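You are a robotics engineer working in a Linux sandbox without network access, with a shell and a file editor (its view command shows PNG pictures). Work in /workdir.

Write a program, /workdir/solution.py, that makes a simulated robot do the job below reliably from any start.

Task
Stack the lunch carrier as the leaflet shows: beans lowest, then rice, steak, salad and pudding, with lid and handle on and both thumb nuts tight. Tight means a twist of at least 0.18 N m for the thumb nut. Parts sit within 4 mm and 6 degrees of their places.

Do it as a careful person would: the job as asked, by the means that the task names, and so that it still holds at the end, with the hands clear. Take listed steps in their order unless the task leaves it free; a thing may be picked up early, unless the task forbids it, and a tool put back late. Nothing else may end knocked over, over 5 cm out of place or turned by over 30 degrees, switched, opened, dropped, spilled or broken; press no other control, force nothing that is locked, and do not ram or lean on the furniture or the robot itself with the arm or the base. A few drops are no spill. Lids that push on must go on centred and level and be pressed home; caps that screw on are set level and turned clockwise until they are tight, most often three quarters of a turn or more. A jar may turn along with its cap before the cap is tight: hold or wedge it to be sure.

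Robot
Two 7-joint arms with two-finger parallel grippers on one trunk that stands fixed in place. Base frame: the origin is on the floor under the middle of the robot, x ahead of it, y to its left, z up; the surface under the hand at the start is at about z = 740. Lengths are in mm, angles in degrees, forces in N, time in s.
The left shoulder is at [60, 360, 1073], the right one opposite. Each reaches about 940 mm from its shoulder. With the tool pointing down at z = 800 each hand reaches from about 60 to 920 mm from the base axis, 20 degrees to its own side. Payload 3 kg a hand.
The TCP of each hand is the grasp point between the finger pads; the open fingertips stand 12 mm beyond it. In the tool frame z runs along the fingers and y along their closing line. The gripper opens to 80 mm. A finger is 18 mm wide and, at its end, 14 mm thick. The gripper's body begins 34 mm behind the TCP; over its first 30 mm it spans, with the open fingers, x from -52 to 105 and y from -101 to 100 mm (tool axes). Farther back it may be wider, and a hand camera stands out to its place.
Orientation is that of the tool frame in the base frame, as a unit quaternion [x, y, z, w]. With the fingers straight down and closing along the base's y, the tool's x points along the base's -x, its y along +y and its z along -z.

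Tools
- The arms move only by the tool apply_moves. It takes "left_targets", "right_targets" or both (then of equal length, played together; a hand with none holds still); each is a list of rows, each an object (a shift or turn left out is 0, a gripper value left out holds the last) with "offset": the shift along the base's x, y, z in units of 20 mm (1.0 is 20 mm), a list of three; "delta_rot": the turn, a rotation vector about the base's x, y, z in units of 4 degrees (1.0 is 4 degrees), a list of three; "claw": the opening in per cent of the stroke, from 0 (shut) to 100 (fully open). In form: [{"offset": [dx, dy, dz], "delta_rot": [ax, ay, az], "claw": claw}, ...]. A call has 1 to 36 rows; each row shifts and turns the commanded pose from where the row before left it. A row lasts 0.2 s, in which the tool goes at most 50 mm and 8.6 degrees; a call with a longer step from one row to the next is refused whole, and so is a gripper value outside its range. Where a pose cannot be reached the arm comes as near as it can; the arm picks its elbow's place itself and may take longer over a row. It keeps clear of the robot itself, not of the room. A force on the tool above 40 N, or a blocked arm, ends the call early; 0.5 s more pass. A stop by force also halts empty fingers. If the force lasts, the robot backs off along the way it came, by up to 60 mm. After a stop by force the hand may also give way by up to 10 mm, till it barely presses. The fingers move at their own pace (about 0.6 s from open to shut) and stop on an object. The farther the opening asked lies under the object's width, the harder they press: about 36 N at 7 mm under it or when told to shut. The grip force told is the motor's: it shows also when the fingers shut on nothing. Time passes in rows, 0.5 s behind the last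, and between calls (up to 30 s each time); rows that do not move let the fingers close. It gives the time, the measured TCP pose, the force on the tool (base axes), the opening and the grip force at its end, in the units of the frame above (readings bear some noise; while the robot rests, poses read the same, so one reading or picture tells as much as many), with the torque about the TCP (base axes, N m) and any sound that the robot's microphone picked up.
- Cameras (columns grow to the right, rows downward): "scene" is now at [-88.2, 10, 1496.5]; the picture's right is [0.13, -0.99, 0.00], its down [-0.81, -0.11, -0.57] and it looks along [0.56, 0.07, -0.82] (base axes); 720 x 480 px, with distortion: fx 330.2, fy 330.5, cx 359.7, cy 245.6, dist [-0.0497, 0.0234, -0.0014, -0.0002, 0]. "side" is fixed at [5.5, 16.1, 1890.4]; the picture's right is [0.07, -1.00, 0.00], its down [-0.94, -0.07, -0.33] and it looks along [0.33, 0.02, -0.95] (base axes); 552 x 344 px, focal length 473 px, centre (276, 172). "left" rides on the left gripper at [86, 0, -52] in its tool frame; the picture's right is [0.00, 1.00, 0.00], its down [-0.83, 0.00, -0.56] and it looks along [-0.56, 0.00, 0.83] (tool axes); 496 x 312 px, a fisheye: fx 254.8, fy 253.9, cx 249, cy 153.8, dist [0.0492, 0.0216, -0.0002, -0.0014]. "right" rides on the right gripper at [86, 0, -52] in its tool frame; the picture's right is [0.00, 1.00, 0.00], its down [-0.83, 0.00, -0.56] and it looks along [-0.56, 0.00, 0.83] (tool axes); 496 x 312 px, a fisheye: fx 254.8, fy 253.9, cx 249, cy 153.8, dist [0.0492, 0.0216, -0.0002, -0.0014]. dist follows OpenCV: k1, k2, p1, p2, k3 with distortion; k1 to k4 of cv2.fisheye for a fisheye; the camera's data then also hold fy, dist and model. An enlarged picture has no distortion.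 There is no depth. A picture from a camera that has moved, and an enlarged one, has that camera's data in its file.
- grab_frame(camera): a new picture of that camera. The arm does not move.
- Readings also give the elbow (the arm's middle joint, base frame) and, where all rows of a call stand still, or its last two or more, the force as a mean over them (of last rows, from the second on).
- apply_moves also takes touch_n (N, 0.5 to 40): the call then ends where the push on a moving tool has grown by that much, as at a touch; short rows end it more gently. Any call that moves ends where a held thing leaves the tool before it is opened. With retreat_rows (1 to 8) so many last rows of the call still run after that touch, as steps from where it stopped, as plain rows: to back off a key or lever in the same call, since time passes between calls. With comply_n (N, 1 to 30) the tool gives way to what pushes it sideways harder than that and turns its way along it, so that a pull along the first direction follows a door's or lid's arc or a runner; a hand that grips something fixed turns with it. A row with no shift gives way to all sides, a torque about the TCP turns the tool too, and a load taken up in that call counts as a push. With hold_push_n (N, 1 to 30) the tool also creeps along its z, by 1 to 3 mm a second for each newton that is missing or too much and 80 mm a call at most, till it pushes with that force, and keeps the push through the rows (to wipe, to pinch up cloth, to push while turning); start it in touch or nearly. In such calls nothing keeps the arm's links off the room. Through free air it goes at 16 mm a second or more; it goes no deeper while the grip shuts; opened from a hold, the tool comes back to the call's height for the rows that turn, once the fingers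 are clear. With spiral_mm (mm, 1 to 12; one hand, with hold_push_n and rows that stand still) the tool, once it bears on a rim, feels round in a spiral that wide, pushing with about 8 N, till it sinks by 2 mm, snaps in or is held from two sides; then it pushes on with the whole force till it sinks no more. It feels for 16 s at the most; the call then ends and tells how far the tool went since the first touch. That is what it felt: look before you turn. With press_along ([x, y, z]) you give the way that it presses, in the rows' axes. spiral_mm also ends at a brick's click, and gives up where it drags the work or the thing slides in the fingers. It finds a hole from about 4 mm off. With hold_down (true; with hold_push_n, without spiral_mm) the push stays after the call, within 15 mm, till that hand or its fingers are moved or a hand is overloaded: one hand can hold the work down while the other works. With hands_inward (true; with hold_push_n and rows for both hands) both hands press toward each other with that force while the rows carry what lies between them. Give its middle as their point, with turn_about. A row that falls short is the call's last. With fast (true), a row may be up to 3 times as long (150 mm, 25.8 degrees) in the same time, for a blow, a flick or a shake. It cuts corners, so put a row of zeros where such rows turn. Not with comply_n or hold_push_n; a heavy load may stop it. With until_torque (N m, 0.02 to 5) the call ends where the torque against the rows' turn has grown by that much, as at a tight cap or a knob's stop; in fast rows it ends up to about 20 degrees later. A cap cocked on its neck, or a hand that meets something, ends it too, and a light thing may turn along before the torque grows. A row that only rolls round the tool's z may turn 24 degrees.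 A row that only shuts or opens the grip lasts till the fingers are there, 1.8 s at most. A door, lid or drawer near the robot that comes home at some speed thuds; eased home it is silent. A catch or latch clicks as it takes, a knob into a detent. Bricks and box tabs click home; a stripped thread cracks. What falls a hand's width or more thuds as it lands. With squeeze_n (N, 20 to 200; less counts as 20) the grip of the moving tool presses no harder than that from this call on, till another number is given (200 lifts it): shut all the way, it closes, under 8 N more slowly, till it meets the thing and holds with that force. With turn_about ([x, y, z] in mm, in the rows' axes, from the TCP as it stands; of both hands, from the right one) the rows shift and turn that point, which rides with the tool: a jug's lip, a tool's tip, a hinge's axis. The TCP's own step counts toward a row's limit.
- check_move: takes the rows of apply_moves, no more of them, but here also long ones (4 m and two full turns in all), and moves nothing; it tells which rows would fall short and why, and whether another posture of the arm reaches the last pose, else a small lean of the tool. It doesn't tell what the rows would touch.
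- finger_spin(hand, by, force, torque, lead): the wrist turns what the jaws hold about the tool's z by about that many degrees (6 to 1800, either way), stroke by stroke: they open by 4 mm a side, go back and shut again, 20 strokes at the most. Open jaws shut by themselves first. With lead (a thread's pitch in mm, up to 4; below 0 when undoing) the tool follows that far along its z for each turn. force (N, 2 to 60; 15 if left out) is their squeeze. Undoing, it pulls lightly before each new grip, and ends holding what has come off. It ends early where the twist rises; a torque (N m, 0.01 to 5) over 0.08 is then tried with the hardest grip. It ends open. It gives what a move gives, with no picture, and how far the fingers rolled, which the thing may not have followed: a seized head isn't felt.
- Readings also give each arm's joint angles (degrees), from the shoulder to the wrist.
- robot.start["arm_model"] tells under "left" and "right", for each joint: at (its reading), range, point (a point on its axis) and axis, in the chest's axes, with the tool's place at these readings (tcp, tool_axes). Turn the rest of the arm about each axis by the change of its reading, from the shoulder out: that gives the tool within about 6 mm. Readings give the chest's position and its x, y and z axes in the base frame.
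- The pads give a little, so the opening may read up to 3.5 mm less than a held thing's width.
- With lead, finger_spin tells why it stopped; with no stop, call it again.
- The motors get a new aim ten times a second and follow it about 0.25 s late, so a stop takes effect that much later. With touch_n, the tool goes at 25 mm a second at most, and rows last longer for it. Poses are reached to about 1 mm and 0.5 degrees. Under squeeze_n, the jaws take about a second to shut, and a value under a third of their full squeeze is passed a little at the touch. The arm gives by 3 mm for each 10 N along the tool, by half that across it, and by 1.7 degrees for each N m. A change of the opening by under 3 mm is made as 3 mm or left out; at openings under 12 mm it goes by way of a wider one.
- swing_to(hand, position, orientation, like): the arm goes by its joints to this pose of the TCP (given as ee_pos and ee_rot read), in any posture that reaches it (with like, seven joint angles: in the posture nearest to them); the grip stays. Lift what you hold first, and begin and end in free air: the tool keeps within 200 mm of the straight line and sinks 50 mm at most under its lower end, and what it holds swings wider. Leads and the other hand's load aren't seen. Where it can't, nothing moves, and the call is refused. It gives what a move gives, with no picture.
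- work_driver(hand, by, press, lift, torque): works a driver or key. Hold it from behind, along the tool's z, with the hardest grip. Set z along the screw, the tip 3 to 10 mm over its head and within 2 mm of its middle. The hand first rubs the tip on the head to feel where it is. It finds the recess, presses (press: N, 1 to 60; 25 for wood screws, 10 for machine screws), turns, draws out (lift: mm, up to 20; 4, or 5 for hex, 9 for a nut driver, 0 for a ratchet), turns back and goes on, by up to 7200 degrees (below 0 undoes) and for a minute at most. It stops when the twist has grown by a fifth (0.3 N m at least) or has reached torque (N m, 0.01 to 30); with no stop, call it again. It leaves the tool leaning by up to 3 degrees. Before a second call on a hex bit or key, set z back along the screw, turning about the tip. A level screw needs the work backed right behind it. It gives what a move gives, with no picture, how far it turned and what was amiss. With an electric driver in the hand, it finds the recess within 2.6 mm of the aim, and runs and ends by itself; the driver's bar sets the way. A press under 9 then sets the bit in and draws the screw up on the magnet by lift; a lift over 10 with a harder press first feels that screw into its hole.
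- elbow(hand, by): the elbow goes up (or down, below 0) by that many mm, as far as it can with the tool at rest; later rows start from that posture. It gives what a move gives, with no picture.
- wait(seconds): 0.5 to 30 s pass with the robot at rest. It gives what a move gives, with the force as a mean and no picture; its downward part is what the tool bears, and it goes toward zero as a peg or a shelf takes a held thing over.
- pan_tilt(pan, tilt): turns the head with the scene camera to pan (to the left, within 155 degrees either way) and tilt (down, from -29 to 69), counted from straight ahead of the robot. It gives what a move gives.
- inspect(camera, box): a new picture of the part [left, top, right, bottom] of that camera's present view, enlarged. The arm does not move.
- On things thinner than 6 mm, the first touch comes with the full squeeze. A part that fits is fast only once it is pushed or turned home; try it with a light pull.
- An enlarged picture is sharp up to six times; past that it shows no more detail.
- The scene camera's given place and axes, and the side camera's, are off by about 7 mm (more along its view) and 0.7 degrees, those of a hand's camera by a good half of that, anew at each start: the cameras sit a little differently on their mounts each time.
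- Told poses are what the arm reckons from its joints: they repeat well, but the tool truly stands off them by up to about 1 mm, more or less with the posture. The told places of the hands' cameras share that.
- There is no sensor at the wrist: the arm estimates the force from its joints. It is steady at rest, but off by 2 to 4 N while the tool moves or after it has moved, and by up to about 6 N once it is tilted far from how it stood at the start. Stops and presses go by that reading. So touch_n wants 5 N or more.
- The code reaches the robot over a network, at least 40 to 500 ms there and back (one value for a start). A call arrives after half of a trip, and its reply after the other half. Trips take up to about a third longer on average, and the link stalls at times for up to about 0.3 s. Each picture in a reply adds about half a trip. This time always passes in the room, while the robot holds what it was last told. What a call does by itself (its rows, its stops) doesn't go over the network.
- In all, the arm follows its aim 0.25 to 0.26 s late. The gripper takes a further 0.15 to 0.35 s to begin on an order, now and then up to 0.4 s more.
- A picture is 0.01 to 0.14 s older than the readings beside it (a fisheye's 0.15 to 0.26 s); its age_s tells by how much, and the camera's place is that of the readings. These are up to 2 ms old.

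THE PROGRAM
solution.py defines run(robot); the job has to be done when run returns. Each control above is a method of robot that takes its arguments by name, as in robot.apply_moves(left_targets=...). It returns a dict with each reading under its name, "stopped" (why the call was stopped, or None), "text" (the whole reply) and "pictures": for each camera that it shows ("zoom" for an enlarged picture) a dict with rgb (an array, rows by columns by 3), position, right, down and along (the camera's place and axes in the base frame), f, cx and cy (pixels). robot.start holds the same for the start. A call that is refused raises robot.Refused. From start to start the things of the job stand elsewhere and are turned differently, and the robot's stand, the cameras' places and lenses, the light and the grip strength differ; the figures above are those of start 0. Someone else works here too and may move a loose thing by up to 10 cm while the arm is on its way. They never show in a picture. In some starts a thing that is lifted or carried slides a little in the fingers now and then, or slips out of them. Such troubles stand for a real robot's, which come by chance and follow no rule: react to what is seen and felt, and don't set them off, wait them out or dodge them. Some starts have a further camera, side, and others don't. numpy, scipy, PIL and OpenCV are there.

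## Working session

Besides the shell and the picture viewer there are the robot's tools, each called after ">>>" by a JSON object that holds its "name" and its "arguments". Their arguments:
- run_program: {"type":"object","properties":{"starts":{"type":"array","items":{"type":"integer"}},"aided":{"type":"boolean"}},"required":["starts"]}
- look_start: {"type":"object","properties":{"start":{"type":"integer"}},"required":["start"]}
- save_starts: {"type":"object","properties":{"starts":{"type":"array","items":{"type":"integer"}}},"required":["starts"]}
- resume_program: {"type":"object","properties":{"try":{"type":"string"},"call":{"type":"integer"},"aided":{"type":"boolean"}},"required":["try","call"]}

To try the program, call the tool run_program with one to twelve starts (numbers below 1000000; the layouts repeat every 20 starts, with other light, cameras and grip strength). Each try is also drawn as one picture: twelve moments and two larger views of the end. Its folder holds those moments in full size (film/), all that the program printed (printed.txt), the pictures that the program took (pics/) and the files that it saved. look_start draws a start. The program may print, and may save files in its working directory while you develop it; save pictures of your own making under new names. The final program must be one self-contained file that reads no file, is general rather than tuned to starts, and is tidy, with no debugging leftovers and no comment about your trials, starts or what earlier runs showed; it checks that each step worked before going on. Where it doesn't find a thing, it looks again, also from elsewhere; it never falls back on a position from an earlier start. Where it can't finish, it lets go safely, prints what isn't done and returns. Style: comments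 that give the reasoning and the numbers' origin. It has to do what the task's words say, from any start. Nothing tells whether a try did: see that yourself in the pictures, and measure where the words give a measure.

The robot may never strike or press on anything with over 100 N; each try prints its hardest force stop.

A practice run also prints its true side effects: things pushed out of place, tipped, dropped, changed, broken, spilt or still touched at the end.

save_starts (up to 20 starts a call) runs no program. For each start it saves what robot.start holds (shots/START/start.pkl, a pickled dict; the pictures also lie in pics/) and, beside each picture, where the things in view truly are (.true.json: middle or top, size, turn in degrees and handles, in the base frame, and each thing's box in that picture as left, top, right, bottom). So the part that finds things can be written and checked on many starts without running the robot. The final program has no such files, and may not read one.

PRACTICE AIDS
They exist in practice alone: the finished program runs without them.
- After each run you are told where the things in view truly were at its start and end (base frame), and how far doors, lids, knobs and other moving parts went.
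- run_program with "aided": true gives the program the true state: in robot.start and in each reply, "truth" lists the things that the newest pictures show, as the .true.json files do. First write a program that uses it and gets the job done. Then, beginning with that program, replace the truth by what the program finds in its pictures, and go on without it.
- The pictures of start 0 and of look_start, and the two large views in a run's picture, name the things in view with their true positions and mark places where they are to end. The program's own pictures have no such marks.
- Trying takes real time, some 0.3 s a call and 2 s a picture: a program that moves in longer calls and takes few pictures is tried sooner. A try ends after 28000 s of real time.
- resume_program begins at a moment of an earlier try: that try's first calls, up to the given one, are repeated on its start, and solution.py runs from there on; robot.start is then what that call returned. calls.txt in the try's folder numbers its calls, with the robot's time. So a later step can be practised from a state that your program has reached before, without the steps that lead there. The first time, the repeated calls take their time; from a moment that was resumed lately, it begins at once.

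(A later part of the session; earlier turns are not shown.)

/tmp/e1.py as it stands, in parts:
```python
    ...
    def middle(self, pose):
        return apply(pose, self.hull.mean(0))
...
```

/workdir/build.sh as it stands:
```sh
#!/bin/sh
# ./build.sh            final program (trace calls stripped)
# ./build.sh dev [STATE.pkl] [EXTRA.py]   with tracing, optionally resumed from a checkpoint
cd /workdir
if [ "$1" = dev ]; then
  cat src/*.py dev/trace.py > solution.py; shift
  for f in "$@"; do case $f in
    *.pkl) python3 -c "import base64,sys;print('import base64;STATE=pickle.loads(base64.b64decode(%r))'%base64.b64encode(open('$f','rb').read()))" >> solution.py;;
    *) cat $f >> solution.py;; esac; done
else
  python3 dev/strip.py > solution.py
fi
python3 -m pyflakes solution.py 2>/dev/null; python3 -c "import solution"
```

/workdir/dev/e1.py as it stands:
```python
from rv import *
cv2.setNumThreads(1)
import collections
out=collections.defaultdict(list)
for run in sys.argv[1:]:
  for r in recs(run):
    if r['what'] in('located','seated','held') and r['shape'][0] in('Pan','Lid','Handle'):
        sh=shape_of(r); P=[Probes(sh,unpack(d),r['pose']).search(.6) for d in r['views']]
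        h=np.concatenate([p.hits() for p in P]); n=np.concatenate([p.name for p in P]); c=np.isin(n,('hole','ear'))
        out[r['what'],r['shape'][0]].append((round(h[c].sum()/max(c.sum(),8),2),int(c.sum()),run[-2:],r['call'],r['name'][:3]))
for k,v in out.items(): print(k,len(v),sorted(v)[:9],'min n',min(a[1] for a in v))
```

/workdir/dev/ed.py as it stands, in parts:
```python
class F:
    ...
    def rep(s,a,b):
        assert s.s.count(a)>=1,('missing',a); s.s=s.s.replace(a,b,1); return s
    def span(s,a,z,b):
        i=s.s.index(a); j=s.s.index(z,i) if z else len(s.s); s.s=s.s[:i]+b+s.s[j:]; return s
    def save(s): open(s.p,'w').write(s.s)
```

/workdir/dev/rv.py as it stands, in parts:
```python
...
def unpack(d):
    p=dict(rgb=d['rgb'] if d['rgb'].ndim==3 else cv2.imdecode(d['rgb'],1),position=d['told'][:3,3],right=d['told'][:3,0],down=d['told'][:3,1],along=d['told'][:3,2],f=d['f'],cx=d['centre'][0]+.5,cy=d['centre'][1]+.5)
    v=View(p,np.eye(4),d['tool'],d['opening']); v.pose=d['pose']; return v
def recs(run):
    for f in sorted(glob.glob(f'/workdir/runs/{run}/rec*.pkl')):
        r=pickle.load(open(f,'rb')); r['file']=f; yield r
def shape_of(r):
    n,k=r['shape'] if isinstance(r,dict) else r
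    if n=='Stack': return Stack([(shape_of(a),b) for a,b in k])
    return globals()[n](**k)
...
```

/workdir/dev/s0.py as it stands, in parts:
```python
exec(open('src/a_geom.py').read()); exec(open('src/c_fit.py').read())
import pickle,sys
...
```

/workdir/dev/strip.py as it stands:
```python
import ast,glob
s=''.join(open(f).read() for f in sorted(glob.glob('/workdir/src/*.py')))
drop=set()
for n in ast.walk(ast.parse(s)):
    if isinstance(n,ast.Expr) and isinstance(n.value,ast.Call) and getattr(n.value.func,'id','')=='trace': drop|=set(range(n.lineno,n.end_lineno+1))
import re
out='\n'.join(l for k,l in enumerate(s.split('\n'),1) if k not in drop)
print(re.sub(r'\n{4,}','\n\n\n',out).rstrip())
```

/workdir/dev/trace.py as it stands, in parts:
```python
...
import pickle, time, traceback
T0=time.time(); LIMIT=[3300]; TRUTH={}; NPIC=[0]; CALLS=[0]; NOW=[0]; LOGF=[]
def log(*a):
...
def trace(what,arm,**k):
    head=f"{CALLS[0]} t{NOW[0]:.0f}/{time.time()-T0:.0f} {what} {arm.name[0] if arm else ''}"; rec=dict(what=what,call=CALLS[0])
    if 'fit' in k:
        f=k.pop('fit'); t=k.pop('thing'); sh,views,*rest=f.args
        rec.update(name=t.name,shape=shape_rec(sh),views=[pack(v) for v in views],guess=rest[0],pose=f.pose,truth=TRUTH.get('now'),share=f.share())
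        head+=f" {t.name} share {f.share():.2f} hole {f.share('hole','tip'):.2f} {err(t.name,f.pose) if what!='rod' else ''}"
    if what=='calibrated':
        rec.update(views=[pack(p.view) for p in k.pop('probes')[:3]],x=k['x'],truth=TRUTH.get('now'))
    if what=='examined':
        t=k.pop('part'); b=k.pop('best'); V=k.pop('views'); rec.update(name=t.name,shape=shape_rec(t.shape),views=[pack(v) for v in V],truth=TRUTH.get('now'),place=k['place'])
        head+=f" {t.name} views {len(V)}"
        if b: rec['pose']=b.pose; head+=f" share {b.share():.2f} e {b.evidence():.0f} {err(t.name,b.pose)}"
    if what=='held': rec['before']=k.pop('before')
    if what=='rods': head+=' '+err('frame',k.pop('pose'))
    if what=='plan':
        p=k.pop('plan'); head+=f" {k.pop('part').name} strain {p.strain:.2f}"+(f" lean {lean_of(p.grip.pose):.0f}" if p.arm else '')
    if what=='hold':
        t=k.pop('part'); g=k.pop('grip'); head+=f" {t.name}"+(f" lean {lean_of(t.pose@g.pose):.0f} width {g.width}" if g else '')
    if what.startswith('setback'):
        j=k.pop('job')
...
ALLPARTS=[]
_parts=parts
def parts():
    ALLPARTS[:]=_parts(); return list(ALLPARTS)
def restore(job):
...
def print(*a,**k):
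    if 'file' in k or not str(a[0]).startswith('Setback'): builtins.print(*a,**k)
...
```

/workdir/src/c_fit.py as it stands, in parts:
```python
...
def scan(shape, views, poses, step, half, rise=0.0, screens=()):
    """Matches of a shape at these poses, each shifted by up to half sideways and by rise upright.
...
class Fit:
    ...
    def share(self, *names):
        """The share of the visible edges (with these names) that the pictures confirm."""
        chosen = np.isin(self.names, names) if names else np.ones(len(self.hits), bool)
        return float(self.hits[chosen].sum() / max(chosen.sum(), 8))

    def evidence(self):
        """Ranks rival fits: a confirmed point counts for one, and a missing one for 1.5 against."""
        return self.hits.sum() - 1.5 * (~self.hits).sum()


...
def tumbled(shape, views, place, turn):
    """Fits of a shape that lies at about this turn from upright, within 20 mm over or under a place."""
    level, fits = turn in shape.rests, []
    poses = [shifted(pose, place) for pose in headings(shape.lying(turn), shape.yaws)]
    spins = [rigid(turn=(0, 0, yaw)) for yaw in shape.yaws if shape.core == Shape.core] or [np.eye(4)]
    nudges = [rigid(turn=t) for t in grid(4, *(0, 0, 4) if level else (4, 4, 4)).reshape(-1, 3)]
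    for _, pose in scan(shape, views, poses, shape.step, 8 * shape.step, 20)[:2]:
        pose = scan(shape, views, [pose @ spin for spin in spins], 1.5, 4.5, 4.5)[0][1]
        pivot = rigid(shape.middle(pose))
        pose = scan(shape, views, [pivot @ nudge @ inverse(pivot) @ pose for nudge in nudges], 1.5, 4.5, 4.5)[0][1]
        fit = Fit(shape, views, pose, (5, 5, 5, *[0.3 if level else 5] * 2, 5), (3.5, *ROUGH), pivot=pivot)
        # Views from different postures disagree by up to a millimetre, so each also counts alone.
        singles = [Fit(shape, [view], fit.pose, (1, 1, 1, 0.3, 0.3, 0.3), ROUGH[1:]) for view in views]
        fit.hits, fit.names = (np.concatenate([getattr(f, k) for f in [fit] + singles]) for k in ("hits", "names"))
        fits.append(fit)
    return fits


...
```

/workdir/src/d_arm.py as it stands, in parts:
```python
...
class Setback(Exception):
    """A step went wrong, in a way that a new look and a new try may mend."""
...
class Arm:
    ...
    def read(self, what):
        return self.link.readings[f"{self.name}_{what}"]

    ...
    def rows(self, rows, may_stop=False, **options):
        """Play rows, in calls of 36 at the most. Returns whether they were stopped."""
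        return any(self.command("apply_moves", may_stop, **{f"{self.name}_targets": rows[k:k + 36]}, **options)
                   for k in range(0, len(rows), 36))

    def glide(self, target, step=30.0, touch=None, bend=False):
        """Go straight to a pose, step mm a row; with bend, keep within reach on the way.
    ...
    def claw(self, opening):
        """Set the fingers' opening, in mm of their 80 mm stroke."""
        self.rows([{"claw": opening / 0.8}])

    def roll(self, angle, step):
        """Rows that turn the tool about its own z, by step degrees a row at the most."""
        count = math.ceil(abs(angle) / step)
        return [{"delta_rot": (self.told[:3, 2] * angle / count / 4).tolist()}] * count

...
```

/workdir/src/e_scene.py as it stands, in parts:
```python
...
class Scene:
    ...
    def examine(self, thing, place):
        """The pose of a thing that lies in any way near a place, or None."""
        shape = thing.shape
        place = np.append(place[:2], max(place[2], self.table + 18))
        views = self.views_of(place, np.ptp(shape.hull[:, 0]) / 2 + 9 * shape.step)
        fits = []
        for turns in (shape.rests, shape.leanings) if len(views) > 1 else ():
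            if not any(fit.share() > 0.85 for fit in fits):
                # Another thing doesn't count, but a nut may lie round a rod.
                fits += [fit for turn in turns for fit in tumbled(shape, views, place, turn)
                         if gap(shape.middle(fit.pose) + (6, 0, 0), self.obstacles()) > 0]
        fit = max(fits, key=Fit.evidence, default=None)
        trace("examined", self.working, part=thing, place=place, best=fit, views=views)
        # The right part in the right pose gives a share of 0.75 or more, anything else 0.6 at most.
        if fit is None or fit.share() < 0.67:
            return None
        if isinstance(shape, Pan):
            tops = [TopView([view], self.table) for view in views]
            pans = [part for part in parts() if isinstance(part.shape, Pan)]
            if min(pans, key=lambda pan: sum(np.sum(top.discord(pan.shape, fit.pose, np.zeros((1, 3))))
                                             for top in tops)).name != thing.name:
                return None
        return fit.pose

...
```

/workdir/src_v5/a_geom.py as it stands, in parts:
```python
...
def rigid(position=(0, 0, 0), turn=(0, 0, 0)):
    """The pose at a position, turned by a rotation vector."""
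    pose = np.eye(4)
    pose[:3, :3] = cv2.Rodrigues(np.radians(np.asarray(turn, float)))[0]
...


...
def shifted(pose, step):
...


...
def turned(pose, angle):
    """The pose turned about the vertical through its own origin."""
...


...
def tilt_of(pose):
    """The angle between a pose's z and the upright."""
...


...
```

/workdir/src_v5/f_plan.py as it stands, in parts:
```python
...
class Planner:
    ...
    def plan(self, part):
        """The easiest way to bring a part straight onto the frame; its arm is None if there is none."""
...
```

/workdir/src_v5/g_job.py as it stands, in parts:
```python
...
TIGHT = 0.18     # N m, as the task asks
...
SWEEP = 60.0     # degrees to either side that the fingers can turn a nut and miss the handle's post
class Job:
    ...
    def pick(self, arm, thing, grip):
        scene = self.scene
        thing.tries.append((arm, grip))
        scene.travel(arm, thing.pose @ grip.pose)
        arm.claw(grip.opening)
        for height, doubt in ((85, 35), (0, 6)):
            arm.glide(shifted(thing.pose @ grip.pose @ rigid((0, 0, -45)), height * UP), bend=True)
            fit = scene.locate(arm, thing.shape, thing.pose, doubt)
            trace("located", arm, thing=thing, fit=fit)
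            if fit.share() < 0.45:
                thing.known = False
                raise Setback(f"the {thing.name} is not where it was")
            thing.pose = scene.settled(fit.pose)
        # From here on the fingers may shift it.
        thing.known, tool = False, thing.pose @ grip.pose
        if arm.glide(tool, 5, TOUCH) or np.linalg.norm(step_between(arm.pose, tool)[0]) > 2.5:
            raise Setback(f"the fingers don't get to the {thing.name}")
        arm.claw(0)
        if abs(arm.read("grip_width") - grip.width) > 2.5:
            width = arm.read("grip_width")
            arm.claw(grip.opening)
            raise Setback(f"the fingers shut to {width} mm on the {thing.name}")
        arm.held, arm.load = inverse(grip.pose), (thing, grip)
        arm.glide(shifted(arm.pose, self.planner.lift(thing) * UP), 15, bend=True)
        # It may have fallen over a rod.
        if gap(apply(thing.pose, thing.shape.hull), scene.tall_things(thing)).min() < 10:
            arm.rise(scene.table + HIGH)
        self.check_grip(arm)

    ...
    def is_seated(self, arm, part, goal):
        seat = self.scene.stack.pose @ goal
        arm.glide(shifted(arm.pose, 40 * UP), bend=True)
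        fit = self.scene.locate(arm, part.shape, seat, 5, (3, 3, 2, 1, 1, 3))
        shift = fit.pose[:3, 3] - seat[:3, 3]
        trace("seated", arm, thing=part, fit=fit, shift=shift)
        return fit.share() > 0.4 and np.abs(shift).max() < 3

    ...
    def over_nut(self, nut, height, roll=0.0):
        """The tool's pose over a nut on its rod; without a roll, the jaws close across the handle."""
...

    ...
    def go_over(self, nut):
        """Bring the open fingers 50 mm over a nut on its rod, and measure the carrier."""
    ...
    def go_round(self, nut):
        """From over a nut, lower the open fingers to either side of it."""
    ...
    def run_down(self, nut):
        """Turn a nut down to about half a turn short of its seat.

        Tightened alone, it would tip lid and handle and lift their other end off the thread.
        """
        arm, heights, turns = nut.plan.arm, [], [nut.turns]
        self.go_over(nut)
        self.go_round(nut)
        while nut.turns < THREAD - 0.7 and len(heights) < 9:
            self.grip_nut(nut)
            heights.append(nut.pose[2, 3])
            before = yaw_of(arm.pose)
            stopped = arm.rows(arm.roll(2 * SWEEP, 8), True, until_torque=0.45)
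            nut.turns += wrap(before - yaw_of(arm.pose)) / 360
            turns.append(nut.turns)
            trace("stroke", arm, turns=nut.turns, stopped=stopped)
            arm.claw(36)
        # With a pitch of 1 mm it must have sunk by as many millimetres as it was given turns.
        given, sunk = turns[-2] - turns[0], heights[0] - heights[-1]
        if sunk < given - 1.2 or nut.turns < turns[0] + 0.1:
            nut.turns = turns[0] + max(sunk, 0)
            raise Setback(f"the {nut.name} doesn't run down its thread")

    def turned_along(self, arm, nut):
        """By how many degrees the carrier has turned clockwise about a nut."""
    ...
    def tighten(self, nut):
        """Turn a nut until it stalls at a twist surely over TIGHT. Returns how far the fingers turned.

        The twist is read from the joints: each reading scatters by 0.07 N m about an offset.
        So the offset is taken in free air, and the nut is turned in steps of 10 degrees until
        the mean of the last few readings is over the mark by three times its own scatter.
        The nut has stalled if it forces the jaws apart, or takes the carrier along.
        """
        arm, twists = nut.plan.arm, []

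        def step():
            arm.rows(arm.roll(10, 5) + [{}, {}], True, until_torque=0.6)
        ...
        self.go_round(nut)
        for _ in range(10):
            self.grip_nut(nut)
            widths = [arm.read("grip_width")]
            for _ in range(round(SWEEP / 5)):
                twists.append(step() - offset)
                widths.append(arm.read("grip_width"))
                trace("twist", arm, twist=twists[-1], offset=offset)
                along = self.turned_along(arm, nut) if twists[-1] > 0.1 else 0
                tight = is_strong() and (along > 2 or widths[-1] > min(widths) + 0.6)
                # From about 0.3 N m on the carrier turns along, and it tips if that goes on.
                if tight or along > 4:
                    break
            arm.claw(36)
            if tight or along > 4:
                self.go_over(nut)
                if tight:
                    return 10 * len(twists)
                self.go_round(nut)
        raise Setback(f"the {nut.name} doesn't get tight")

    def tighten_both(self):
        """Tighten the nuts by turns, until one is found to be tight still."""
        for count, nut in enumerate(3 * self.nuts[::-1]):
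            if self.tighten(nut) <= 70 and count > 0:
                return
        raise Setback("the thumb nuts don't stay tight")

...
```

```bash
cd /workdir && python3 - <<'EOF'
import sys; sys.path.insert(0,'dev')
from ed import F
f=F('src/c_fit.py')
f.rep('''    def evidence(self):''','''    def holds_up(self, least):
        """Whether that share is confirmed, and the ears too: a round rim fits at any turn."""
        return self.share() >= least and (np.sum(self.names == "ear") < 20 or self.share("ear") > 0.45)

    def evidence(self):''')
f.rep('''    for _, pose in scan(shape, views, poses, shape.step, 8 * shape.step, 20)[:2]:
        pose = scan(''','''    peaks = [pose for _, pose in scan(shape, views, poses, shape.step, 8 * shape.step, 20)[:2]]
    # On its side a part looks much the same end for end.
    if level and 45 < turn[0] < 135:
        peaks += [turned(rigid(shape.middle(pose)), 180) @ shifted(pose, -shape.middle(pose)) for pose in peaks]
    for pose in peaks:
        pose = scan(''')
f.save()
f=F('src/e_scene.py').rep("if fit is None or fit.share() < 0.67:","if fit is None or not fit.holds_up(0.67):").save()
f=F('src/g_job.py')
f.rep('''            trace("located", arm, thing=thing, fit=fit)
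            if fit.share() < 0.45:''','''            trace("located", arm, thing=thing, fit=fit)
            if not fit.holds_up(0.45):''')
f.rep("return fit.share() > 0.4 and np.abs(shift).max() < 3","return fit.holds_up(0.4) and np.abs(shift).max() < 3")
f.span('''        The twist is read from the joints:''','''        self.go_over(nut)
        arm.glide(self.over_nut(nut, 65, SWEEP))''','''        The twist is read from the joints: each reading scatters by 0.07 N m about an offset,
        which is taken in free air. So a reading alone proves little, and the nut also has to
        stall: its knurl then forces the jaws apart, or it takes the carrier along. Either
        needs about 0.3 N m. It is turned in steps of 10 degrees, since the carrier would tip
        if that went on.
        """
        arm, twists = nut.plan.arm, []

        def step():
            arm.rows(arm.roll(10, 5) + [{}, {}], True, until_torque=0.6)
            return arm.read("wrist_torque")[2]

''')
f.span('''                along = self.turned_along(arm, nut) if''','''        raise Setback(f"the {nut.name} doesn't get tight")''','''                along = twists[-1] > 0.15 and self.turned_along(arm, nut) > 4
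                forced = np.max(widths - np.minimum.accumulate(widths)) > 0.55
                # The twist swings as the knurl's teeth pass the pads, two of them in three steps.
                tight = (along or forced) and max(twists[-3:]) > TIGHT + 0.07
                if tight or along:
                    break
            arm.claw(36)
            if tight or along:
                self.go_over(nut)
                if tight:
                    return 10 * len(twists)
                self.go_round(nut)
''')
f.rep("if self.tighten(nut) <= 70 and count > 0:","if self.tighten(nut) <= 80 and count > 0:")
f.save()
f=F('dev/trace.py')
f.rep("    ALLPARTS[:]=_parts(); return list(ALLPARTS)","    P=_parts()\n    if not ALLPARTS: ALLPARTS[:]=P\n    return P")
f.rep("LIMIT=[3300]","LIMIT=[5400]").rep("hole {f.share('hole','tip'):.2f}","hole {f.share('hole','tip'):.2f} ear {f.share('ear'):.2f}").rep("e {b.evidence():.0f}","ear {b.share('ear'):.2f} e {b.evidence():.0f}").save()
EOF
cat > dev/e2.py <<'EOF'
from rv import *
import time
cv2.setNumThreads(1)
for run in sys.argv[1:]:
  for r in recs(run):
    if r['what']!='examined' or 'pose' not in r: continue
    T=[t for t in r['truth'] if t['name'][-3:]==r['name'][-3:] and (t['name']==r['name'] or 'pan' not in t['name'])]
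    t=min(T,key=lambda t:np.linalg.norm(np.array(t['centre'])-r['place']))
    if np.linalg.norm(np.array(t['centre'])-r['place'])>30: continue
    sh=shape_of(r); V=[unpack(d) for d in r['views']]; fits=[]; t0=time.time()
    for turns in (sh.rests,sh.leanings):
        if not any(f.share()>0.85 for f in fits): fits+=[f for turn in turns for f in tumbled(sh,V,r['place'],turn)]
    fits.sort(key=lambda f:-f.evidence())
    print(run[-2:],r['call'],r['name'][:9],t['tilt'],' | '.join(f"{f.share():.2f} ear {f.share('ear'):.2f} e{f.evidence():.0f} t{tilt_of(f.pose):.0f} d{np.linalg.norm(sh.middle(f.pose)-t['centre']):.1f}" for f in fits[:3]),f'{time.time()-t0:.0f}s',flush=True)
EOF
sed -i "s/c=np.isin(n,('hole','ear'))/c=np.isin(n,('ear',))/; s/round(h\[c\].sum()\/max(c.sum(),8),2)/round(float(h[c].sum()\/max(c.sum(),8)),2)/; s/sorted(v)\[:9\]/sorted(v)[:5]/" dev/e1.py
export OMP_NUM_THREADS=1; (timeout 200 python3 dev/e2.py 026_start16 027_start26 > /tmp/a.txt 2>&1 &); timeout 200 python3 dev/e2.py 027_start32 027_start29;  python3 dev/e1.py 027_start2[5-9] 027_start3[01] | grep -v held; cat /tmp/a.txt
```

```text
32 98 second th 180 0.87 ear 0.00 e1309 t180 d1.0 | 0.72 ear 0.00 e392 t0 d4.5 | 0.36 ear 0.00 e-978 t90 d2.0 6s
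32 149 second th 90 0.86 ear 0.00 e1157 t90 d1.5 | 0.60 ear 0.00 e4 t90 d4.3 | 0.45 ear 0.00 e-466 t0 d7.8 5s
32 228 second th 90 0.82 ear 0.00 e1006 t90 d2.4 | 0.61 ear 0.00 e34 t90 d4.9 | 0.45 ear 0.00 e-464 t0 d13.9 22s
29 529 second th 180 0.88 ear 0.00 e1336 t180 d1.7 | 0.83 ear 0.00 e714 t0 d4.9 | 0.42 ear 0.00 e-646 t90 d6.4 5s
29 579 second th 0 0.80 ear 0.00 e612 t1 d0.6 | 0.78 ear 0.00 e572 t0 d0.6 | 0.53 ear 0.00 e-354 t179 d3.2 27s
29 588 second th 90 0.80 ear 0.00 e772 t90 d0.9 | 0.61 ear 0.00 e36 t90 d3.0 | 0.42 ear 0.00 e-571 t37 d5.7 23s
29 636 second th 0 0.96 ear 0.00 e1126 t0 d1.1 | 0.68 ear 0.00 e369 t180 d2.2 | 0.42 ear 0.00 e-708 t90 d1.6 5s
('located', 'Pan') 72 [(0.11, 36, '9]', 210, 'pud'), (0.17, 72, '9]', 208, 'pud'), (0.83, 36, '1]', 154, 'ste'), (0.86, 36, '9]', 167, 'sal'), (0.9, 72, '9]', 130, 'ste')] min n 36
('seated', 'Pan') 34 [(0.17, 36, '9]', 230, 'pud'), (0.64, 36, '9]', 202, 'sal'), (0.69, 36, '9]', 152, 'ste'), (0.75, 36, '1]', 189, 'sal'), (0.75, 36, '9]', 238, 'pud')] min n 36
('located', 'Lid') 12 [(0.89, 72, '1]', 243, 'lid'), (0.93, 72, '1]', 241, 'lid'), (0.93, 72, '9]', 249, 'lid'), (0.93, 72, '9]', 249, 'lid'), (0.94, 72, '9]', 260, 'lid')] min n 72
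('seated', 'Lid') 6 [(0.82, 72, '1]', 285, 'lid'), (0.86, 72, '9]', 267, 'lid'), (0.86, 72, '9]', 269, 'lid'), (0.88, 72, '9]', 281, 'lid'), (0.9, 72, '9]', 278, 'lid')] min n 72
('located', 'Handle') 14 [(1.0, 72, '1]', 45, 'han'), (1.0, 72, '1]', 47, 'han'), (1.0, 72, '1]', 277, 'han'), (1.0, 72, '1]', 279, 'han'), (1.0, 72, '1]', 300, 'han')] min n 72
('seated', 'Handle') 6 [(0.79, 72, '1]', 321, 'han'), (0.93, 72, '9]', 319, 'han'), (0.94, 72, '9]', 304, 'han'), (0.94, 72, '9]', 305, 'han'), (0.96, 72, '9]', 318, 'han')] min n 72
16 69 first thu 0 0.95 ear 0.00 e1099 t0 d1.4 | 0.70 ear 0.00 e474 t180 d1.9 | 0.46 ear 0.00 e-580 t90 d0.9 5s
16 107 second th 0 0.93 ear 0.00 e1042 t0 d1.6 | 0.68 ear 0.00 e362 t180 d1.8 | 0.43 ear 0.00 e-603 t90 d6.8 5s
16 195 handle 95 0.76 ear 0.74 e884 t94 d1.8 | 0.73 ear 0.74 e752 t95 d2.0 | 0.64 ear 0.53 e217 t86 d2.0 21s
16 238 handle 0 0.96 ear 0.98 e1364 t0 d1.3 | 0.26 ear 0.31 e-1172 t0 d60.4 | 0.36 ear 0.29 e-1376 t95 d18.0 6s
16 274 first thu 0 0.94 ear 0.00 e1064 t0 d1.5 | 0.70 ear 0.00 e476 t180 d1.7 | 0.42 ear 0.00 e-733 t90 d2.3 5s
16 352 pudding p 27 0.91 ear 0.97 e1678 t27 d1.2 | 0.91 ear 0.97 e1678 t27 d1.2 | 0.27 ear 0.40 e-1483 t3 d84.8 27s
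26 187 salad pan 0 0.80 ear 0.91 e1090 t1 d0.7 | 0.79 ear 0.91 e1028 t0 d0.9 | 0.78 ear 0.91 e985 t0 d0.9 19s
```

```bash
cd /workdir && cat > dev/sum.sh <<'EOF'
#!/bin/sh
# summary of the newest run (or run number $1)
cd /workdir; n=${1:-$(ls runs | sort | tail -1 | cut -c1-3)}
for d in runs/${n}_*; do echo "== $d $(tail -1 $d/printed.txt | cut -c1-80) $(tail -1 $d/trace.txt | cut -d' ' -f1-2)"; grep -E "setback|hold |spot |examined|Error|unknown \['|  ! " $d/trace.txt | grep -v "left the tool" | sed 's/ views 3//; s/ place .*//; s/ stack \[.*LANDED/ ->/' | cut -c1-${W:-170}; done
EOF
./build.sh dev
```

```text
(no output)
```

>>> {"name": "run_program", "arguments": {"starts": [33,34,35,36,37,38,39,40,41,42,43,44], "aided": true}}

```text
start 33: the program ran to its end; ended at 1336 s after 895 calls; force stops 0; side effects: none; picture: runs/028_start33/film.png
truly, at the start (base frame, mm): carrier frame middle [471.0, -25.0, 862.0], turned 36.0 degrees; bean pan middle [544.0, 362.0, 761.0], turned -31.0 degrees; rice pan middle [688.0, -181.0, 761.0], turned -105.0 degrees; steak pan middle [379.0, 189.0, 761.0], turned -64.0 degrees; salad pan middle [360.0, 386.0, 761.0], turned -74.0 degrees; pudding pan middle [556.0, 188.0, 761.0], turned -58.0 degrees; carrier lid middle [643.0, -387.0, 752.0], turned -4.0 degrees; carrying handle middle [365.0, -396.0, 762.0], turned -80.0 degrees; thumb nut middle [434.0, -249.0, 747.0], turned 176.0 degrees; thumb nut middle [509.0, -267.0, 747.0], turned 126.0 degrees; carrier leaflet middle [772.0, 316.0, 873.0], turned -88.0 degrees
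truly, at the end (base frame, mm): carrier frame middle [466.0, -27.0, 862.0], turned 22.0 degrees; bean pan middle [465.0, -26.0, 768.0], turned -158.0 degrees; rice pan middle [466.0, -27.0, 806.0], turned -158.0 degrees; steak pan middle [465.0, -27.0, 844.0], turned -159.0 degrees; salad pan middle [466.0, -27.0, 882.0], turned -158.0 degrees; pudding pan middle [466.0, -28.0, 920.0], turned -158.0 degrees; carrier lid middle [466.0, -27.0, 947.0], turned 22.0 degrees; carrying handle middle [465.0, -28.0, 980.0], turned 22.0 degrees; thumb nut middle [531.0, -1.0, 972.0], turned -159.0 degrees; thumb nut middle [401.0, -52.0, 971.0], turned -89.0 degrees
Done.

start 34: the program ran to its end; ended at 1689 s after 959 calls; force stops 0; side effects: none; picture: runs/028_start34/film.png
truly, at the start (base frame, mm): carrier frame middle [740.0, 39.0, 862.0], turned -170.0 degrees; bean pan middle [651.0, 462.0, 761.0], turned -105.0 degrees; rice pan middle [608.0, -118.0, 761.0], turned 170.0 degrees; steak pan middle [403.0, 196.0, 761.0], turned 82.0 degrees; salad pan middle [436.0, 476.0, 761.0], turned -125.0 degrees; pudding pan middle [627.0, 231.0, 761.0], turned 42.0 degrees; carrier lid middle [598.0, -364.0, 752.0], turned 103.0 degrees; carrying handle middle [393.0, -1.0, 762.0], turned 46.0 degrees; thumb nut middle [468.0, -192.0, 747.0], turned 172.0 degrees; thumb nut middle [394.0, -169.0, 747.0], turned -151.0 degrees; carrier leaflet middle [873.0, 378.0, 873.0], turned -84.0 degrees
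truly, at the end (base frame, mm): carrier frame middle [727.0, 48.0, 862.0], turned 83.0 degrees; bean pan middle [727.0, 49.0, 768.0], turned -97.0 degrees; rice pan middle [727.0, 48.0, 806.0], turned -97.0 degrees; steak pan middle [727.0, 48.0, 844.0], turned -97.0 degrees; salad pan middle [727.0, 47.0, 882.0], turned 83.0 degrees; pudding pan middle [727.0, 47.0, 920.0], turned 83.0 degrees; carrier lid middle [728.0, 48.0, 947.0], turned 83.0 degrees; carrying handle middle [728.0, 47.0, 980.0], turned 83.0 degrees; thumb nut middle [735.0, 117.0, 972.0], turned -121.0 degrees; thumb nut middle [718.0, -22.0, 971.0], turned -39.0 degrees
Done.

start 35: the program ran to its end; ended at 115 s after 43 calls; force stops 0; side effects: none; picture: runs/028_start35/film.png
truly, at the start (base frame, mm): carrier frame middle [376.0, -258.0, 862.0], turned 104.0 degrees; bean pan middle [620.0, 350.0, 761.0], turned -52.0 degrees; rice pan middle [675.0, -236.0, 761.0], turned -92.0 degrees; steak pan middle [414.0, 116.0, 761.0], turned -37.0 degrees; salad pan middle [418.0, 331.0, 761.0], turned -16.0 degrees; pudding pan middle [649.0, 120.0, 761.0], turned -103.0 degrees; carrier lid middle [578.0, -401.0, 752.0], turned -2.0 degrees; carrying handle middle [442.0, -11.0, 762.0], turned -1.0 degrees; thumb nut middle [327.0, -396.0, 747.0], turned 170.0 degrees; thumb nut middle [538.0, -525.0, 747.0], turned 179.0 degrees
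truly, at the end (base frame, mm): carrier frame middle [376.0, -258.0, 862.0], turned 104.0 degrees; bean pan middle [620.0, 350.0, 761.0], turned -52.0 degrees; rice pan middle [675.0, -236.0, 761.0], turned -92.0 degrees; steak pan middle [414.0, 116.0, 761.0], turned -37.0 degrees; salad pan middle [418.0, 331.0, 761.0], turned -16.0 degrees; pudding pan middle [649.0, 120.0, 761.0], turned -103.0 degrees; carrier lid middle [578.0, -401.0, 752.0], turned -2.0 degrees; carrying handle middle [442.0, -11.0, 762.0], turned -1.0 degrees; thumb nut middle [327.0, -396.0, 747.0], turned 170.0 degrees; thumb nut middle [538.0, -525.0, 747.0], turned 179.0 degrees
Not done: the bean pan is not on; the rice pan is not on; the steak pan is not on; the salad pan is not on; the pudding pan is not on; the lid is not on; the handle is not on; the first thumb nut is not on; the second thumb nut is not on; the thumb nuts are not tight

start 36: the program ran to its end; ended at 1431 s after 853 calls; force stops 0; side effects: none; picture: runs/028_start36/film.png
truly, at the start (base frame, mm): carrier frame middle [490.0, 163.0, 862.0], turned -178.0 degrees; bean pan middle [530.0, 520.0, 761.0], turned -58.0 degrees; rice pan middle [655.0, 48.0, 761.0], turned 82.0 degrees; steak pan middle [370.0, 342.0, 761.0], turned -71.0 degrees; salad pan middle [372.0, 551.0, 761.0], turned -37.0 degrees; pudding pan middle [530.0, 340.0, 761.0], turned -60.0 degrees; carrier lid middle [638.0, -270.0, 752.0], turned -180.0 degrees; carrying handle middle [470.0, -57.0, 762.0], turned 4.0 degrees; thumb nut middle [330.0, -203.0, 747.0], turned 126.0 degrees; thumb nut middle [360.0, 96.0, 747.0], turned -26.0 degrees; carrier leaflet middle [771.0, 469.0, 873.0], turned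 -84.0 degrees
truly, at the end (base frame, mm): carrier frame middle [490.0, 163.0, 862.0], turned 180.0 degrees; bean pan middle [491.0, 164.0, 768.0], turned 180.0 degrees; rice pan middle [491.0, 162.0, 806.0], turned 180.0 degrees; steak pan middle [490.0, 162.0, 844.0], turned 180.0 degrees; salad pan middle [490.0, 163.0, 882.0], turned -180.0 degrees; pudding pan middle [491.0, 163.0, 920.0], turned -1.0 degrees; carrier lid middle [491.0, 162.0, 947.0], turned 180.0 degrees; carrying handle middle [491.0, 162.0, 980.0], turned 0.0 degrees; thumb nut middle [560.0, 163.0, 972.0], turned -85.0 degrees; thumb nut middle [420.0, 163.0, 971.0], turned 101.0 degrees
Done.

start 37: the program ran to its end; ended at 1515 s after 1057 calls; force stops 0; side effects: none; picture: runs/028_start37/film.png
truly, at the start (base frame, mm): carrier frame middle [444.0, 96.0, 862.0], turned -87.0 degrees; bean pan middle [565.0, 519.0, 761.0], turned 118.0 degrees; rice pan middle [641.0, 83.0, 761.0], turned -22.0 degrees; steak pan middle [385.0, 290.0, 761.0], turned -63.0 degrees; salad pan middle [356.0, 497.0, 761.0], turned -102.0 degrees; pudding pan middle [519.0, 312.0, 761.0], turned -75.0 degrees; carrier lid middle [706.0, -254.0, 752.0], turned 12.0 degrees; carrying handle middle [437.0, -92.0, 762.0], turned -74.0 degrees; thumb nut middle [280.0, 65.0, 747.0], turned 49.0 degrees; thumb nut middle [438.0, -210.0, 747.0], turned -18.0 degrees; carrier leaflet middle [783.0, 423.0, 873.0], turned -90.0 degrees
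truly, at the end (base frame, mm): carrier frame middle [444.0, 94.0, 862.0], turned -91.0 degrees; bean pan middle [444.0, 94.0, 768.0], turned 90.0 degrees; rice pan middle [443.0, 94.0, 806.0], turned -91.0 degrees; steak pan middle [444.0, 94.0, 844.0], turned -90.0 degrees; salad pan middle [443.0, 94.0, 882.0], turned -91.0 degrees; pudding pan middle [444.0, 95.0, 920.0], turned -90.0 degrees; carrier lid middle [443.0, 95.0, 946.0], turned 90.0 degrees; carrying handle middle [443.0, 95.0, 980.0], turned -90.0 degrees; thumb nut middle [443.0, 24.0, 972.0], turned -36.0 degrees; thumb nut middle [444.0, 164.0, 971.0], turned 151.0 degrees
Done.

start 38: the program ran to its end; ended at 1484 s after 935 calls; force stops 0; side effects: none; picture: runs/028_start38/film.png
truly, at the start (base frame, mm): carrier frame middle [447.0, -31.0, 862.0], turned 46.0 degrees; bean pan middle [630.0, 480.0, 761.0], turned 170.0 degrees; rice pan middle [746.0, -6.0, 761.0], turned -63.0 degrees; steak pan middle [488.0, 209.0, 761.0], turned -71.0 degrees; salad pan middle [424.0, 513.0, 761.0], turned -147.0 degrees; pudding pan middle [628.0, 232.0, 761.0], turned -63.0 degrees; carrier lid middle [653.0, -315.0, 752.0], turned -46.0 degrees; carrying handle middle [673.0, -143.0, 762.0], turned 180.0 degrees; thumb nut middle [513.0, -321.0, 747.0], turned 143.0 degrees; thumb nut middle [416.0, -313.0, 747.0], turned -158.0 degrees; carrier leaflet middle [838.0, 371.0, 873.0], turned -91.0 degrees
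truly, at the end (base frame, mm): carrier frame middle [446.0, -30.0, 862.0], turned 44.0 degrees; bean pan middle [445.0, -30.0, 768.0], turned 44.0 degrees; rice pan middle [446.0, -30.0, 806.0], turned -135.0 degrees; steak pan middle [445.0, -29.0, 844.0], turned -136.0 degrees; salad pan middle [446.0, -31.0, 882.0], turned -136.0 degrees; pudding pan middle [445.0, -29.0, 920.0], turned -136.0 degrees; carrier lid middle [445.0, -29.0, 947.0], turned 44.0 degrees; carrying handle middle [446.0, -29.0, 980.0], turned -136.0 degrees; thumb nut middle [395.0, -79.0, 972.0], turned 130.0 degrees; thumb nut middle [496.0, 19.0, 971.0], turned -34.0 degrees
Done.

start 39: the program ran to its end; ended at 1266 s after 853 calls; force stops 0; side effects: none; picture: runs/028_start39/film.png
truly, at the start (base frame, mm): carrier frame middle [487.0, 124.0, 862.0], turned -90.0 degrees; bean pan middle [612.0, 551.0, 761.0], turned -92.0 degrees; rice pan middle [738.0, 90.0, 761.0], turned 115.0 degrees; steak pan middle [379.0, 314.0, 761.0], turned 105.0 degrees; salad pan middle [425.0, 579.0, 761.0], turned -84.0 degrees; pudding pan middle [587.0, 344.0, 761.0], turned -72.0 degrees; carrier lid middle [486.0, -210.0, 752.0], turned -78.0 degrees; carrying handle middle [340.0, 30.0, 762.0], turned -70.0 degrees; thumb nut middle [468.0, -11.0, 747.0], turned -6.0 degrees; thumb nut middle [349.0, -231.0, 747.0], turned -98.0 degrees; carrier leaflet middle [808.0, 538.0, 873.0], turned -84.0 degrees
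truly, at the end (base frame, mm): carrier frame middle [487.0, 124.0, 862.0], turned -93.0 degrees; bean pan middle [486.0, 124.0, 768.0], turned -93.0 degrees; rice pan middle [487.0, 123.0, 806.0], turned 88.0 degrees; steak pan middle [487.0, 122.0, 844.0], turned 88.0 degrees; salad pan middle [488.0, 123.0, 882.0], turned -92.0 degrees; pudding pan middle [487.0, 124.0, 920.0], turned -93.0 degrees; carrier lid middle [487.0, 124.0, 947.0], turned -93.0 degrees; carrying handle middle [488.0, 123.0, 980.0], turned -93.0 degrees; thumb nut middle [484.0, 54.0, 971.0], turned 152.0 degrees; thumb nut middle [490.0, 193.0, 972.0], turned -40.0 degrees
Done.

start 40: the program ran to its end; ended at 1310 s after 895 calls; force stops 0; side effects: none; picture: runs/028_start40/film.png
truly, at the start (base frame, mm): carrier frame middle [333.0, -20.0, 862.0], turned 167.0 degrees; bean pan middle [538.0, 467.0, 761.0], turned -79.0 degrees; rice pan middle [569.0, -10.0, 761.0], turned -19.0 degrees; steak pan middle [335.0, 202.0, 761.0], turned -61.0 degrees; salad pan middle [376.0, 444.0, 761.0], turned -52.0 degrees; pudding pan middle [549.0, 235.0, 761.0], turned -45.0 degrees; carrier lid middle [627.0, -229.0, 752.0], turned 118.0 degrees; carrying handle middle [378.0, -421.0, 762.0], turned -16.0 degrees; thumb nut middle [432.0, -205.0, 747.0], turned 55.0 degrees; thumb nut middle [344.0, -229.0, 747.0], turned -172.0 degrees; carrier leaflet middle [780.0, 422.0, 873.0], turned -88.0 degrees
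truly, at the end (base frame, mm): carrier frame middle [333.0, -20.0, 862.0], turned 164.0 degrees; bean pan middle [333.0, -21.0, 768.0], turned 164.0 degrees; rice pan middle [333.0, -21.0, 806.0], turned -16.0 degrees; steak pan middle [334.0, -20.0, 844.0], turned -16.0 degrees; salad pan middle [333.0, -20.0, 882.0], turned 164.0 degrees; pudding pan middle [332.0, -20.0, 920.0], turned -16.0 degrees; carrier lid middle [332.0, -21.0, 947.0], turned 164.0 degrees; carrying handle middle [333.0, -22.0, 980.0], turned -16.0 degrees; thumb nut middle [266.0, -1.0, 971.0], turned -130.0 degrees; thumb nut middle [401.0, -39.0, 972.0], turned -45.0 degrees
Done.

start 41: the program ran to its end; ended at 1356 s after 865 calls; force stops 0; side effects: none; picture: runs/028_start41/film.png
truly, at the start (base frame, mm): carrier frame middle [505.0, -50.0, 862.0], turned -90.0 degrees; bean pan middle [636.0, 275.0, 761.0], turned 155.0 degrees; rice pan middle [584.0, -284.0, 761.0], turned 172.0 degrees; steak pan middle [329.0, 89.0, 761.0], turned 67.0 degrees; salad pan middle [395.0, 303.0, 761.0], turned -66.0 degrees; pudding pan middle [708.0, -91.0, 761.0], turned 15.0 degrees; carrier lid middle [366.0, -322.0, 752.0], turned -100.0 degrees; carrying handle middle [563.0, -435.0, 762.0], turned -168.0 degrees; thumb nut middle [368.0, -89.0, 747.0], turned 165.0 degrees; thumb nut middle [397.0, -479.0, 747.0], turned -83.0 degrees; carrier leaflet middle [844.0, 280.0, 873.0], turned -90.0 degrees
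truly, at the end (base frame, mm): carrier frame middle [504.0, -52.0, 862.0], turned -91.0 degrees; bean pan middle [504.0, -52.0, 768.0], turned 89.0 degrees; rice pan middle [504.0, -51.0, 806.0], turned 89.0 degrees; steak pan middle [505.0, -52.0, 844.0], turned 89.0 degrees; salad pan middle [504.0, -52.0, 882.0], turned -92.0 degrees; pudding pan middle [505.0, -52.0, 920.0], turned 89.0 degrees; carrier lid middle [504.0, -52.0, 947.0], turned -92.0 degrees; carrying handle middle [505.0, -53.0, 980.0], turned -91.0 degrees; thumb nut middle [506.0, 18.0, 972.0], turned -136.0 degrees; thumb nut middle [502.0, -122.0, 971.0], turned -31.0 degrees
Done.

start 42: the program ran to its end; ended at 1463 s after 1012 calls; force stops 0; side effects: none; picture: runs/028_start42/film.png
truly, at the start (base frame, mm): carrier frame middle [455.0, 100.0, 862.0], turned -90.0 degrees; bean pan middle [554.0, 509.0, 761.0], turned -52.0 degrees; rice pan middle [619.0, -112.0, 761.0], turned -118.0 degrees; steak pan middle [306.0, 127.0, 761.0], turned -80.0 degrees; salad pan middle [356.0, 391.0, 761.0], turned 98.0 degrees; pudding pan middle [530.0, 290.0, 761.0], turned -60.0 degrees; carrier lid middle [635.0, -338.0, 752.0], turned -172.0 degrees; carrying handle middle [359.0, -154.0, 762.0], turned 13.0 degrees; thumb nut middle [342.0, -261.0, 747.0], turned 92.0 degrees; thumb nut middle [316.0, -377.0, 747.0], turned 79.0 degrees; carrier leaflet middle [769.0, 489.0, 873.0], turned -91.0 degrees
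truly, at the end (base frame, mm): carrier frame middle [460.0, 100.0, 862.0], turned -117.0 degrees; bean pan middle [460.0, 100.0, 768.0], turned -117.0 degrees; rice pan middle [461.0, 100.0, 806.0], turned -117.0 degrees; steak pan middle [460.0, 100.0, 844.0], turned -118.0 degrees; salad pan middle [460.0, 100.0, 882.0], turned 63.0 degrees; pudding pan middle [460.0, 100.0, 920.0], turned -117.0 degrees; carrier lid middle [460.0, 100.0, 947.0], turned -117.0 degrees; carrying handle middle [461.0, 99.0, 980.0], turned 62.0 degrees; thumb nut middle [492.0, 162.0, 972.0], turned 128.0 degrees; thumb nut middle [428.0, 38.0, 971.0], turned -136.0 degrees
Done.

start 43: the program ran to its end; ended at 1223 s after 861 calls; force stops 0; side effects: none; picture: runs/028_start43/film.png
truly, at the start (base frame, mm): carrier frame middle [637.0, 13.0, 862.0], turned 113.0 degrees; bean pan middle [518.0, 463.0, 761.0], turned -96.0 degrees; rice pan middle [555.0, -188.0, 761.0], turned 158.0 degrees; steak pan middle [302.0, -63.0, 761.0], turned 90.0 degrees; salad pan middle [318.0, 333.0, 761.0], turned -75.0 degrees; pudding pan middle [512.0, 229.0, 761.0], turned -56.0 degrees; carrier lid middle [630.0, -420.0, 752.0], turned -126.0 degrees; carrying handle middle [459.0, 23.0, 762.0], turned -66.0 degrees; thumb nut middle [410.0, -284.0, 747.0], turned -100.0 degrees; thumb nut middle [339.0, -336.0, 747.0], turned -96.0 degrees; carrier leaflet middle [755.0, 452.0, 873.0], turned -94.0 degrees
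truly, at the end (base frame, mm): carrier frame middle [636.0, 14.0, 862.0], turned 111.0 degrees; bean pan middle [637.0, 14.0, 768.0], turned -69.0 degrees; rice pan middle [637.0, 14.0, 806.0], turned -69.0 degrees; steak pan middle [636.0, 14.0, 844.0], turned 111.0 degrees; salad pan middle [636.0, 13.0, 882.0], turned -69.0 degrees; pudding pan middle [637.0, 13.0, 920.0], turned -69.0 degrees; carrier lid middle [637.0, 14.0, 947.0], turned -69.0 degrees; carrying handle middle [638.0, 13.0, 980.0], turned -69.0 degrees; thumb nut middle [611.0, 79.0, 972.0], turned -47.0 degrees; thumb nut middle [661.0, -52.0, 971.0], turned 111.0 degrees
Done.

start 44: the program ran to its end; ended at 1377 s after 986 calls; force stops 0; side effects: none; picture: runs/028_start44/film.png
truly, at the start (base frame, mm): carrier frame middle [473.0, 84.0, 862.0], turned -97.0 degrees; bean pan middle [546.0, 574.0, 761.0], turned -135.0 degrees; rice pan middle [546.0, -151.0, 761.0], turned -172.0 degrees; steak pan middle [369.0, 287.0, 761.0], turned -59.0 degrees; salad pan middle [326.0, 523.0, 761.0], turned 108.0 degrees; pudding pan middle [557.0, 300.0, 761.0], turned -2.0 degrees; carrier lid middle [438.0, -326.0, 752.0], turned 34.0 degrees; carrying handle middle [330.0, -9.0, 762.0], turned -102.0 degrees; thumb nut middle [414.0, -104.0, 747.0], turned 147.0 degrees; thumb nut middle [401.0, -169.0, 747.0], turned -150.0 degrees; carrier leaflet middle [776.0, 451.0, 873.0], turned -90.0 degrees
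truly, at the end (base frame, mm): carrier frame middle [478.0, 86.0, 862.0], turned -95.0 degrees; bean pan middle [478.0, 85.0, 768.0], turned 84.0 degrees; rice pan middle [478.0, 85.0, 806.0], turned 84.0 degrees; steak pan middle [477.0, 85.0, 844.0], turned -95.0 degrees; salad pan middle [478.0, 86.0, 882.0], turned 84.0 degrees; pudding pan middle [478.0, 86.0, 920.0], turned -96.0 degrees; carrier lid middle [477.0, 86.0, 947.0], turned -95.0 degrees; carrying handle middle [477.0, 85.0, 980.0], turned -96.0 degrees; thumb nut middle [472.0, 16.0, 972.0], turned 106.0 degrees; thumb nut middle [485.0, 155.0, 971.0], turned 6.0 degrees
Done.
```

```bash
cd /workdir; dev/sum.sh
```

```text
== runs/028_start33 Done. 892 t1329/3600
318 t497/1176 setback the first thumb nut slipped out of the fingers  at [434.0, -249.0, 771.0] -> [([433.0, -249.0, 747.0], 0, -177.0), ([509.0, -267.0, 747.0], 0, 126.0
344 t537/1243 examined l first thumb nut share 0.93 ear 0.00 e 1042 err [-0.5, -1.3, -2.8]  tilt 0.0/0
== runs/028_start34 Done. 954 t1679/4400
44 t102/256 hold l frame lean 0 width 6 cost 0.09
55 t127/299 spot l at [725.0, 50.0, 739.36] lean 0.62 tilt 0.0
157 t321/706 setback the steak pan slipped out of the fingers  at [585.0, -69.0, 1005.0] -> [([589.0, -59.0, 761.0], 0, -134.0)] 
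182 t365/795 examined l steak pan share 0.79 ear 0.99 e 1045 err [-0.0, 0.0, -0.1] -0.1 tilt 0.4/0
== runs/028_start35 Not done: the bean pan is not on; the rice pan is not on; the steak pan is not o 39 t89/302
39 t89/288 hold  bean pan cost inf
39 t89/288 setback neither hand can move the bean pan  
39 t89/292 hold  bean pan cost inf
39 t89/292 setback neither hand can move the bean pan  
39 t89/295 hold  bean pan cost inf
39 t89/295 setback neither hand can move the bean pan  
39 t89/299 hold  bean pan cost inf
39 t89/299 setback neither hand can move the bean pan  
39 t89/302 hold  bean pan cost inf
39 t89/302 setback neither hand can move the bean pan  
== runs/028_start36 Done. 850 t1424/3787
== runs/028_start37 Done. 1053 t1507/4107
133 t220/542 setback the steak pan slipped out of the fingers  at [385.0, 290.0, 801.0] -> [([381.0, 287.0, 761.0], 0, -76.0)] 
157 t257/619 examined l steak pan share 0.82 ear 0.97 e 1212 err [1.3, -1.7, -1.7] 0.3 tilt 0.2/0
214 t346/786 setback the salad pan slipped out of the fingers  at [357.0, 497.0, 787.0] -> [([358.0, 497.0, 761.0], 0, -103.0)] 
236 t382/879 examined l salad pan share 0.85 ear 0.97 e 1338 err [2.2, -1.1, -1.8] -0.2 tilt 0.4/0
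256 t428/961 setback the salad pan slipped out of the fingers  at [358.0, 497.0, 789.0] -> [([357.0, 495.0, 761.0], 0, -109.0)] 
278 t461/1048 examined l salad pan share 0.84 ear 0.93 e 1285 err [2.1, -1.2, -1.6] -0.1 tilt 0.3/0
334 t553/1237 setback the pudding pan slipped out of the fingers  at [520.0, 311.0, 785.0] -> [([519.0, 312.0, 761.0], 0, -75.0)] 
356 t587/1296 examined l pudding pan share 0.81 ear 0.97 e 1158 err [1.0, -1.5, -1.8] -0.2 tilt 0.7/0
== runs/028_start38 Done. 931 t1475/4011
241 t419/952 setback the lid slipped out of the fingers  at [652.0, -316.0, 783.0] -> [([654.0, -316.0, 752.0], 0, -46.0)] 
266 t458/1037 examined l lid share 0.98 ear 0.96 e 1544 err [-0.9, 0.3, -1.6] 0.2 tilt 0.1/0
   ! 358 t601.5 swing_to  ['the right forearm leant on something, up to 4 N']
   ! 360 t606.6 wait  ['heard: thud']
359 t604/1365 setback the first thumb nut slipped out of the fingers  at [588.0, -141.0, 1004.0] -> [([589.0, -140.0, 747.0], 0, -150.0), ([416.0, -313.0, 747.0], 0, -158
384 t643/1440 examined l first thumb nut share 0.89 ear 0.00 e 902 err [0.3, 0.1, -1.8]  tilt 0.0/0
== runs/028_start39 Done. 849 t1256/3471
== runs/028_start40 Done. 892 t1303/3724
56 t110/272 setback the bean pan is not where it was  
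77 t145/361 examined l bean pan share 0.78 ear 0.98 e 952 err [-0.7, 0.2, -0.7] 0.0 tilt 0.0/0
== runs/028_start41 Done. 862 t1350/3660
== runs/028_start42 Done. 1009 t1457/3876
248 t393/918 setback the lid slipped out of the fingers  at [568.0, -96.0, 802.0] -> [([578.0, -113.0, 752.0], 0, -107.0)] 
273 t431/997 examined l lid share 0.97 ear 0.96 e 1510 err [0.0, 0.9, -2.2] -0.5 tilt 0.1/0
   ! 521 t786.4 apply_moves  ['left hand out of reach, approached as far as the arm can: row 6 (row 6: the arm would meet the other arm; short by 26.0 mm and 0.0 degrees)
   ! 523 t787.7 apply_moves  ['left hand out of reach, approached as far as the arm can: row 1 (row 1: the arm would meet the other arm; short by 28.0 mm and 0.0 degrees)
   ! 525 t788.9 apply_moves  ['left hand out of reach, approached as far as the arm can: row 1 (row 1: the arm would meet the other arm; short by 4.0 mm and 0.0 degrees)'
526 t790/1997 setback the fingers don't get to the second thumb nut  
550 t826/2073 examined l second thumb nut share 0.91 ear 0.00 e 976 err [-0.2, 1.2, -1.6]  tilt 0.1/0
620 t919/2309 setback the second thumb nut catches on a rod's tip  
621 t920/2313 spot l at [375.0, -300.0, 739.17] lean 0.55 tilt 0.0
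== runs/028_start43 Done. 856 t1214/3444
== runs/028_start44 Done. 983 t1371/3936
268 t418/1007 setback the frame has been moved  
269 t420/1010 spot r at [450.0, -275.0, 737.76] lean 0.07 tilt 0.0
296 t463/1110 examined l frame share 0.80 ear 0.98 e 626 err [0.2, 0.8, -2.2] -0.1 tilt 0.4/0
317 t494/1178 setback the lid slipped out of the fingers  at [452.0, -274.0, 789.0] -> [([450.0, -273.0, 752.0], 0, 37.0)] 
343 t530/1265 examined l lid share 0.95 ear 0.95 e 1434 err [-0.0, 1.6, -0.9] -0.1 tilt 0.1/0
```

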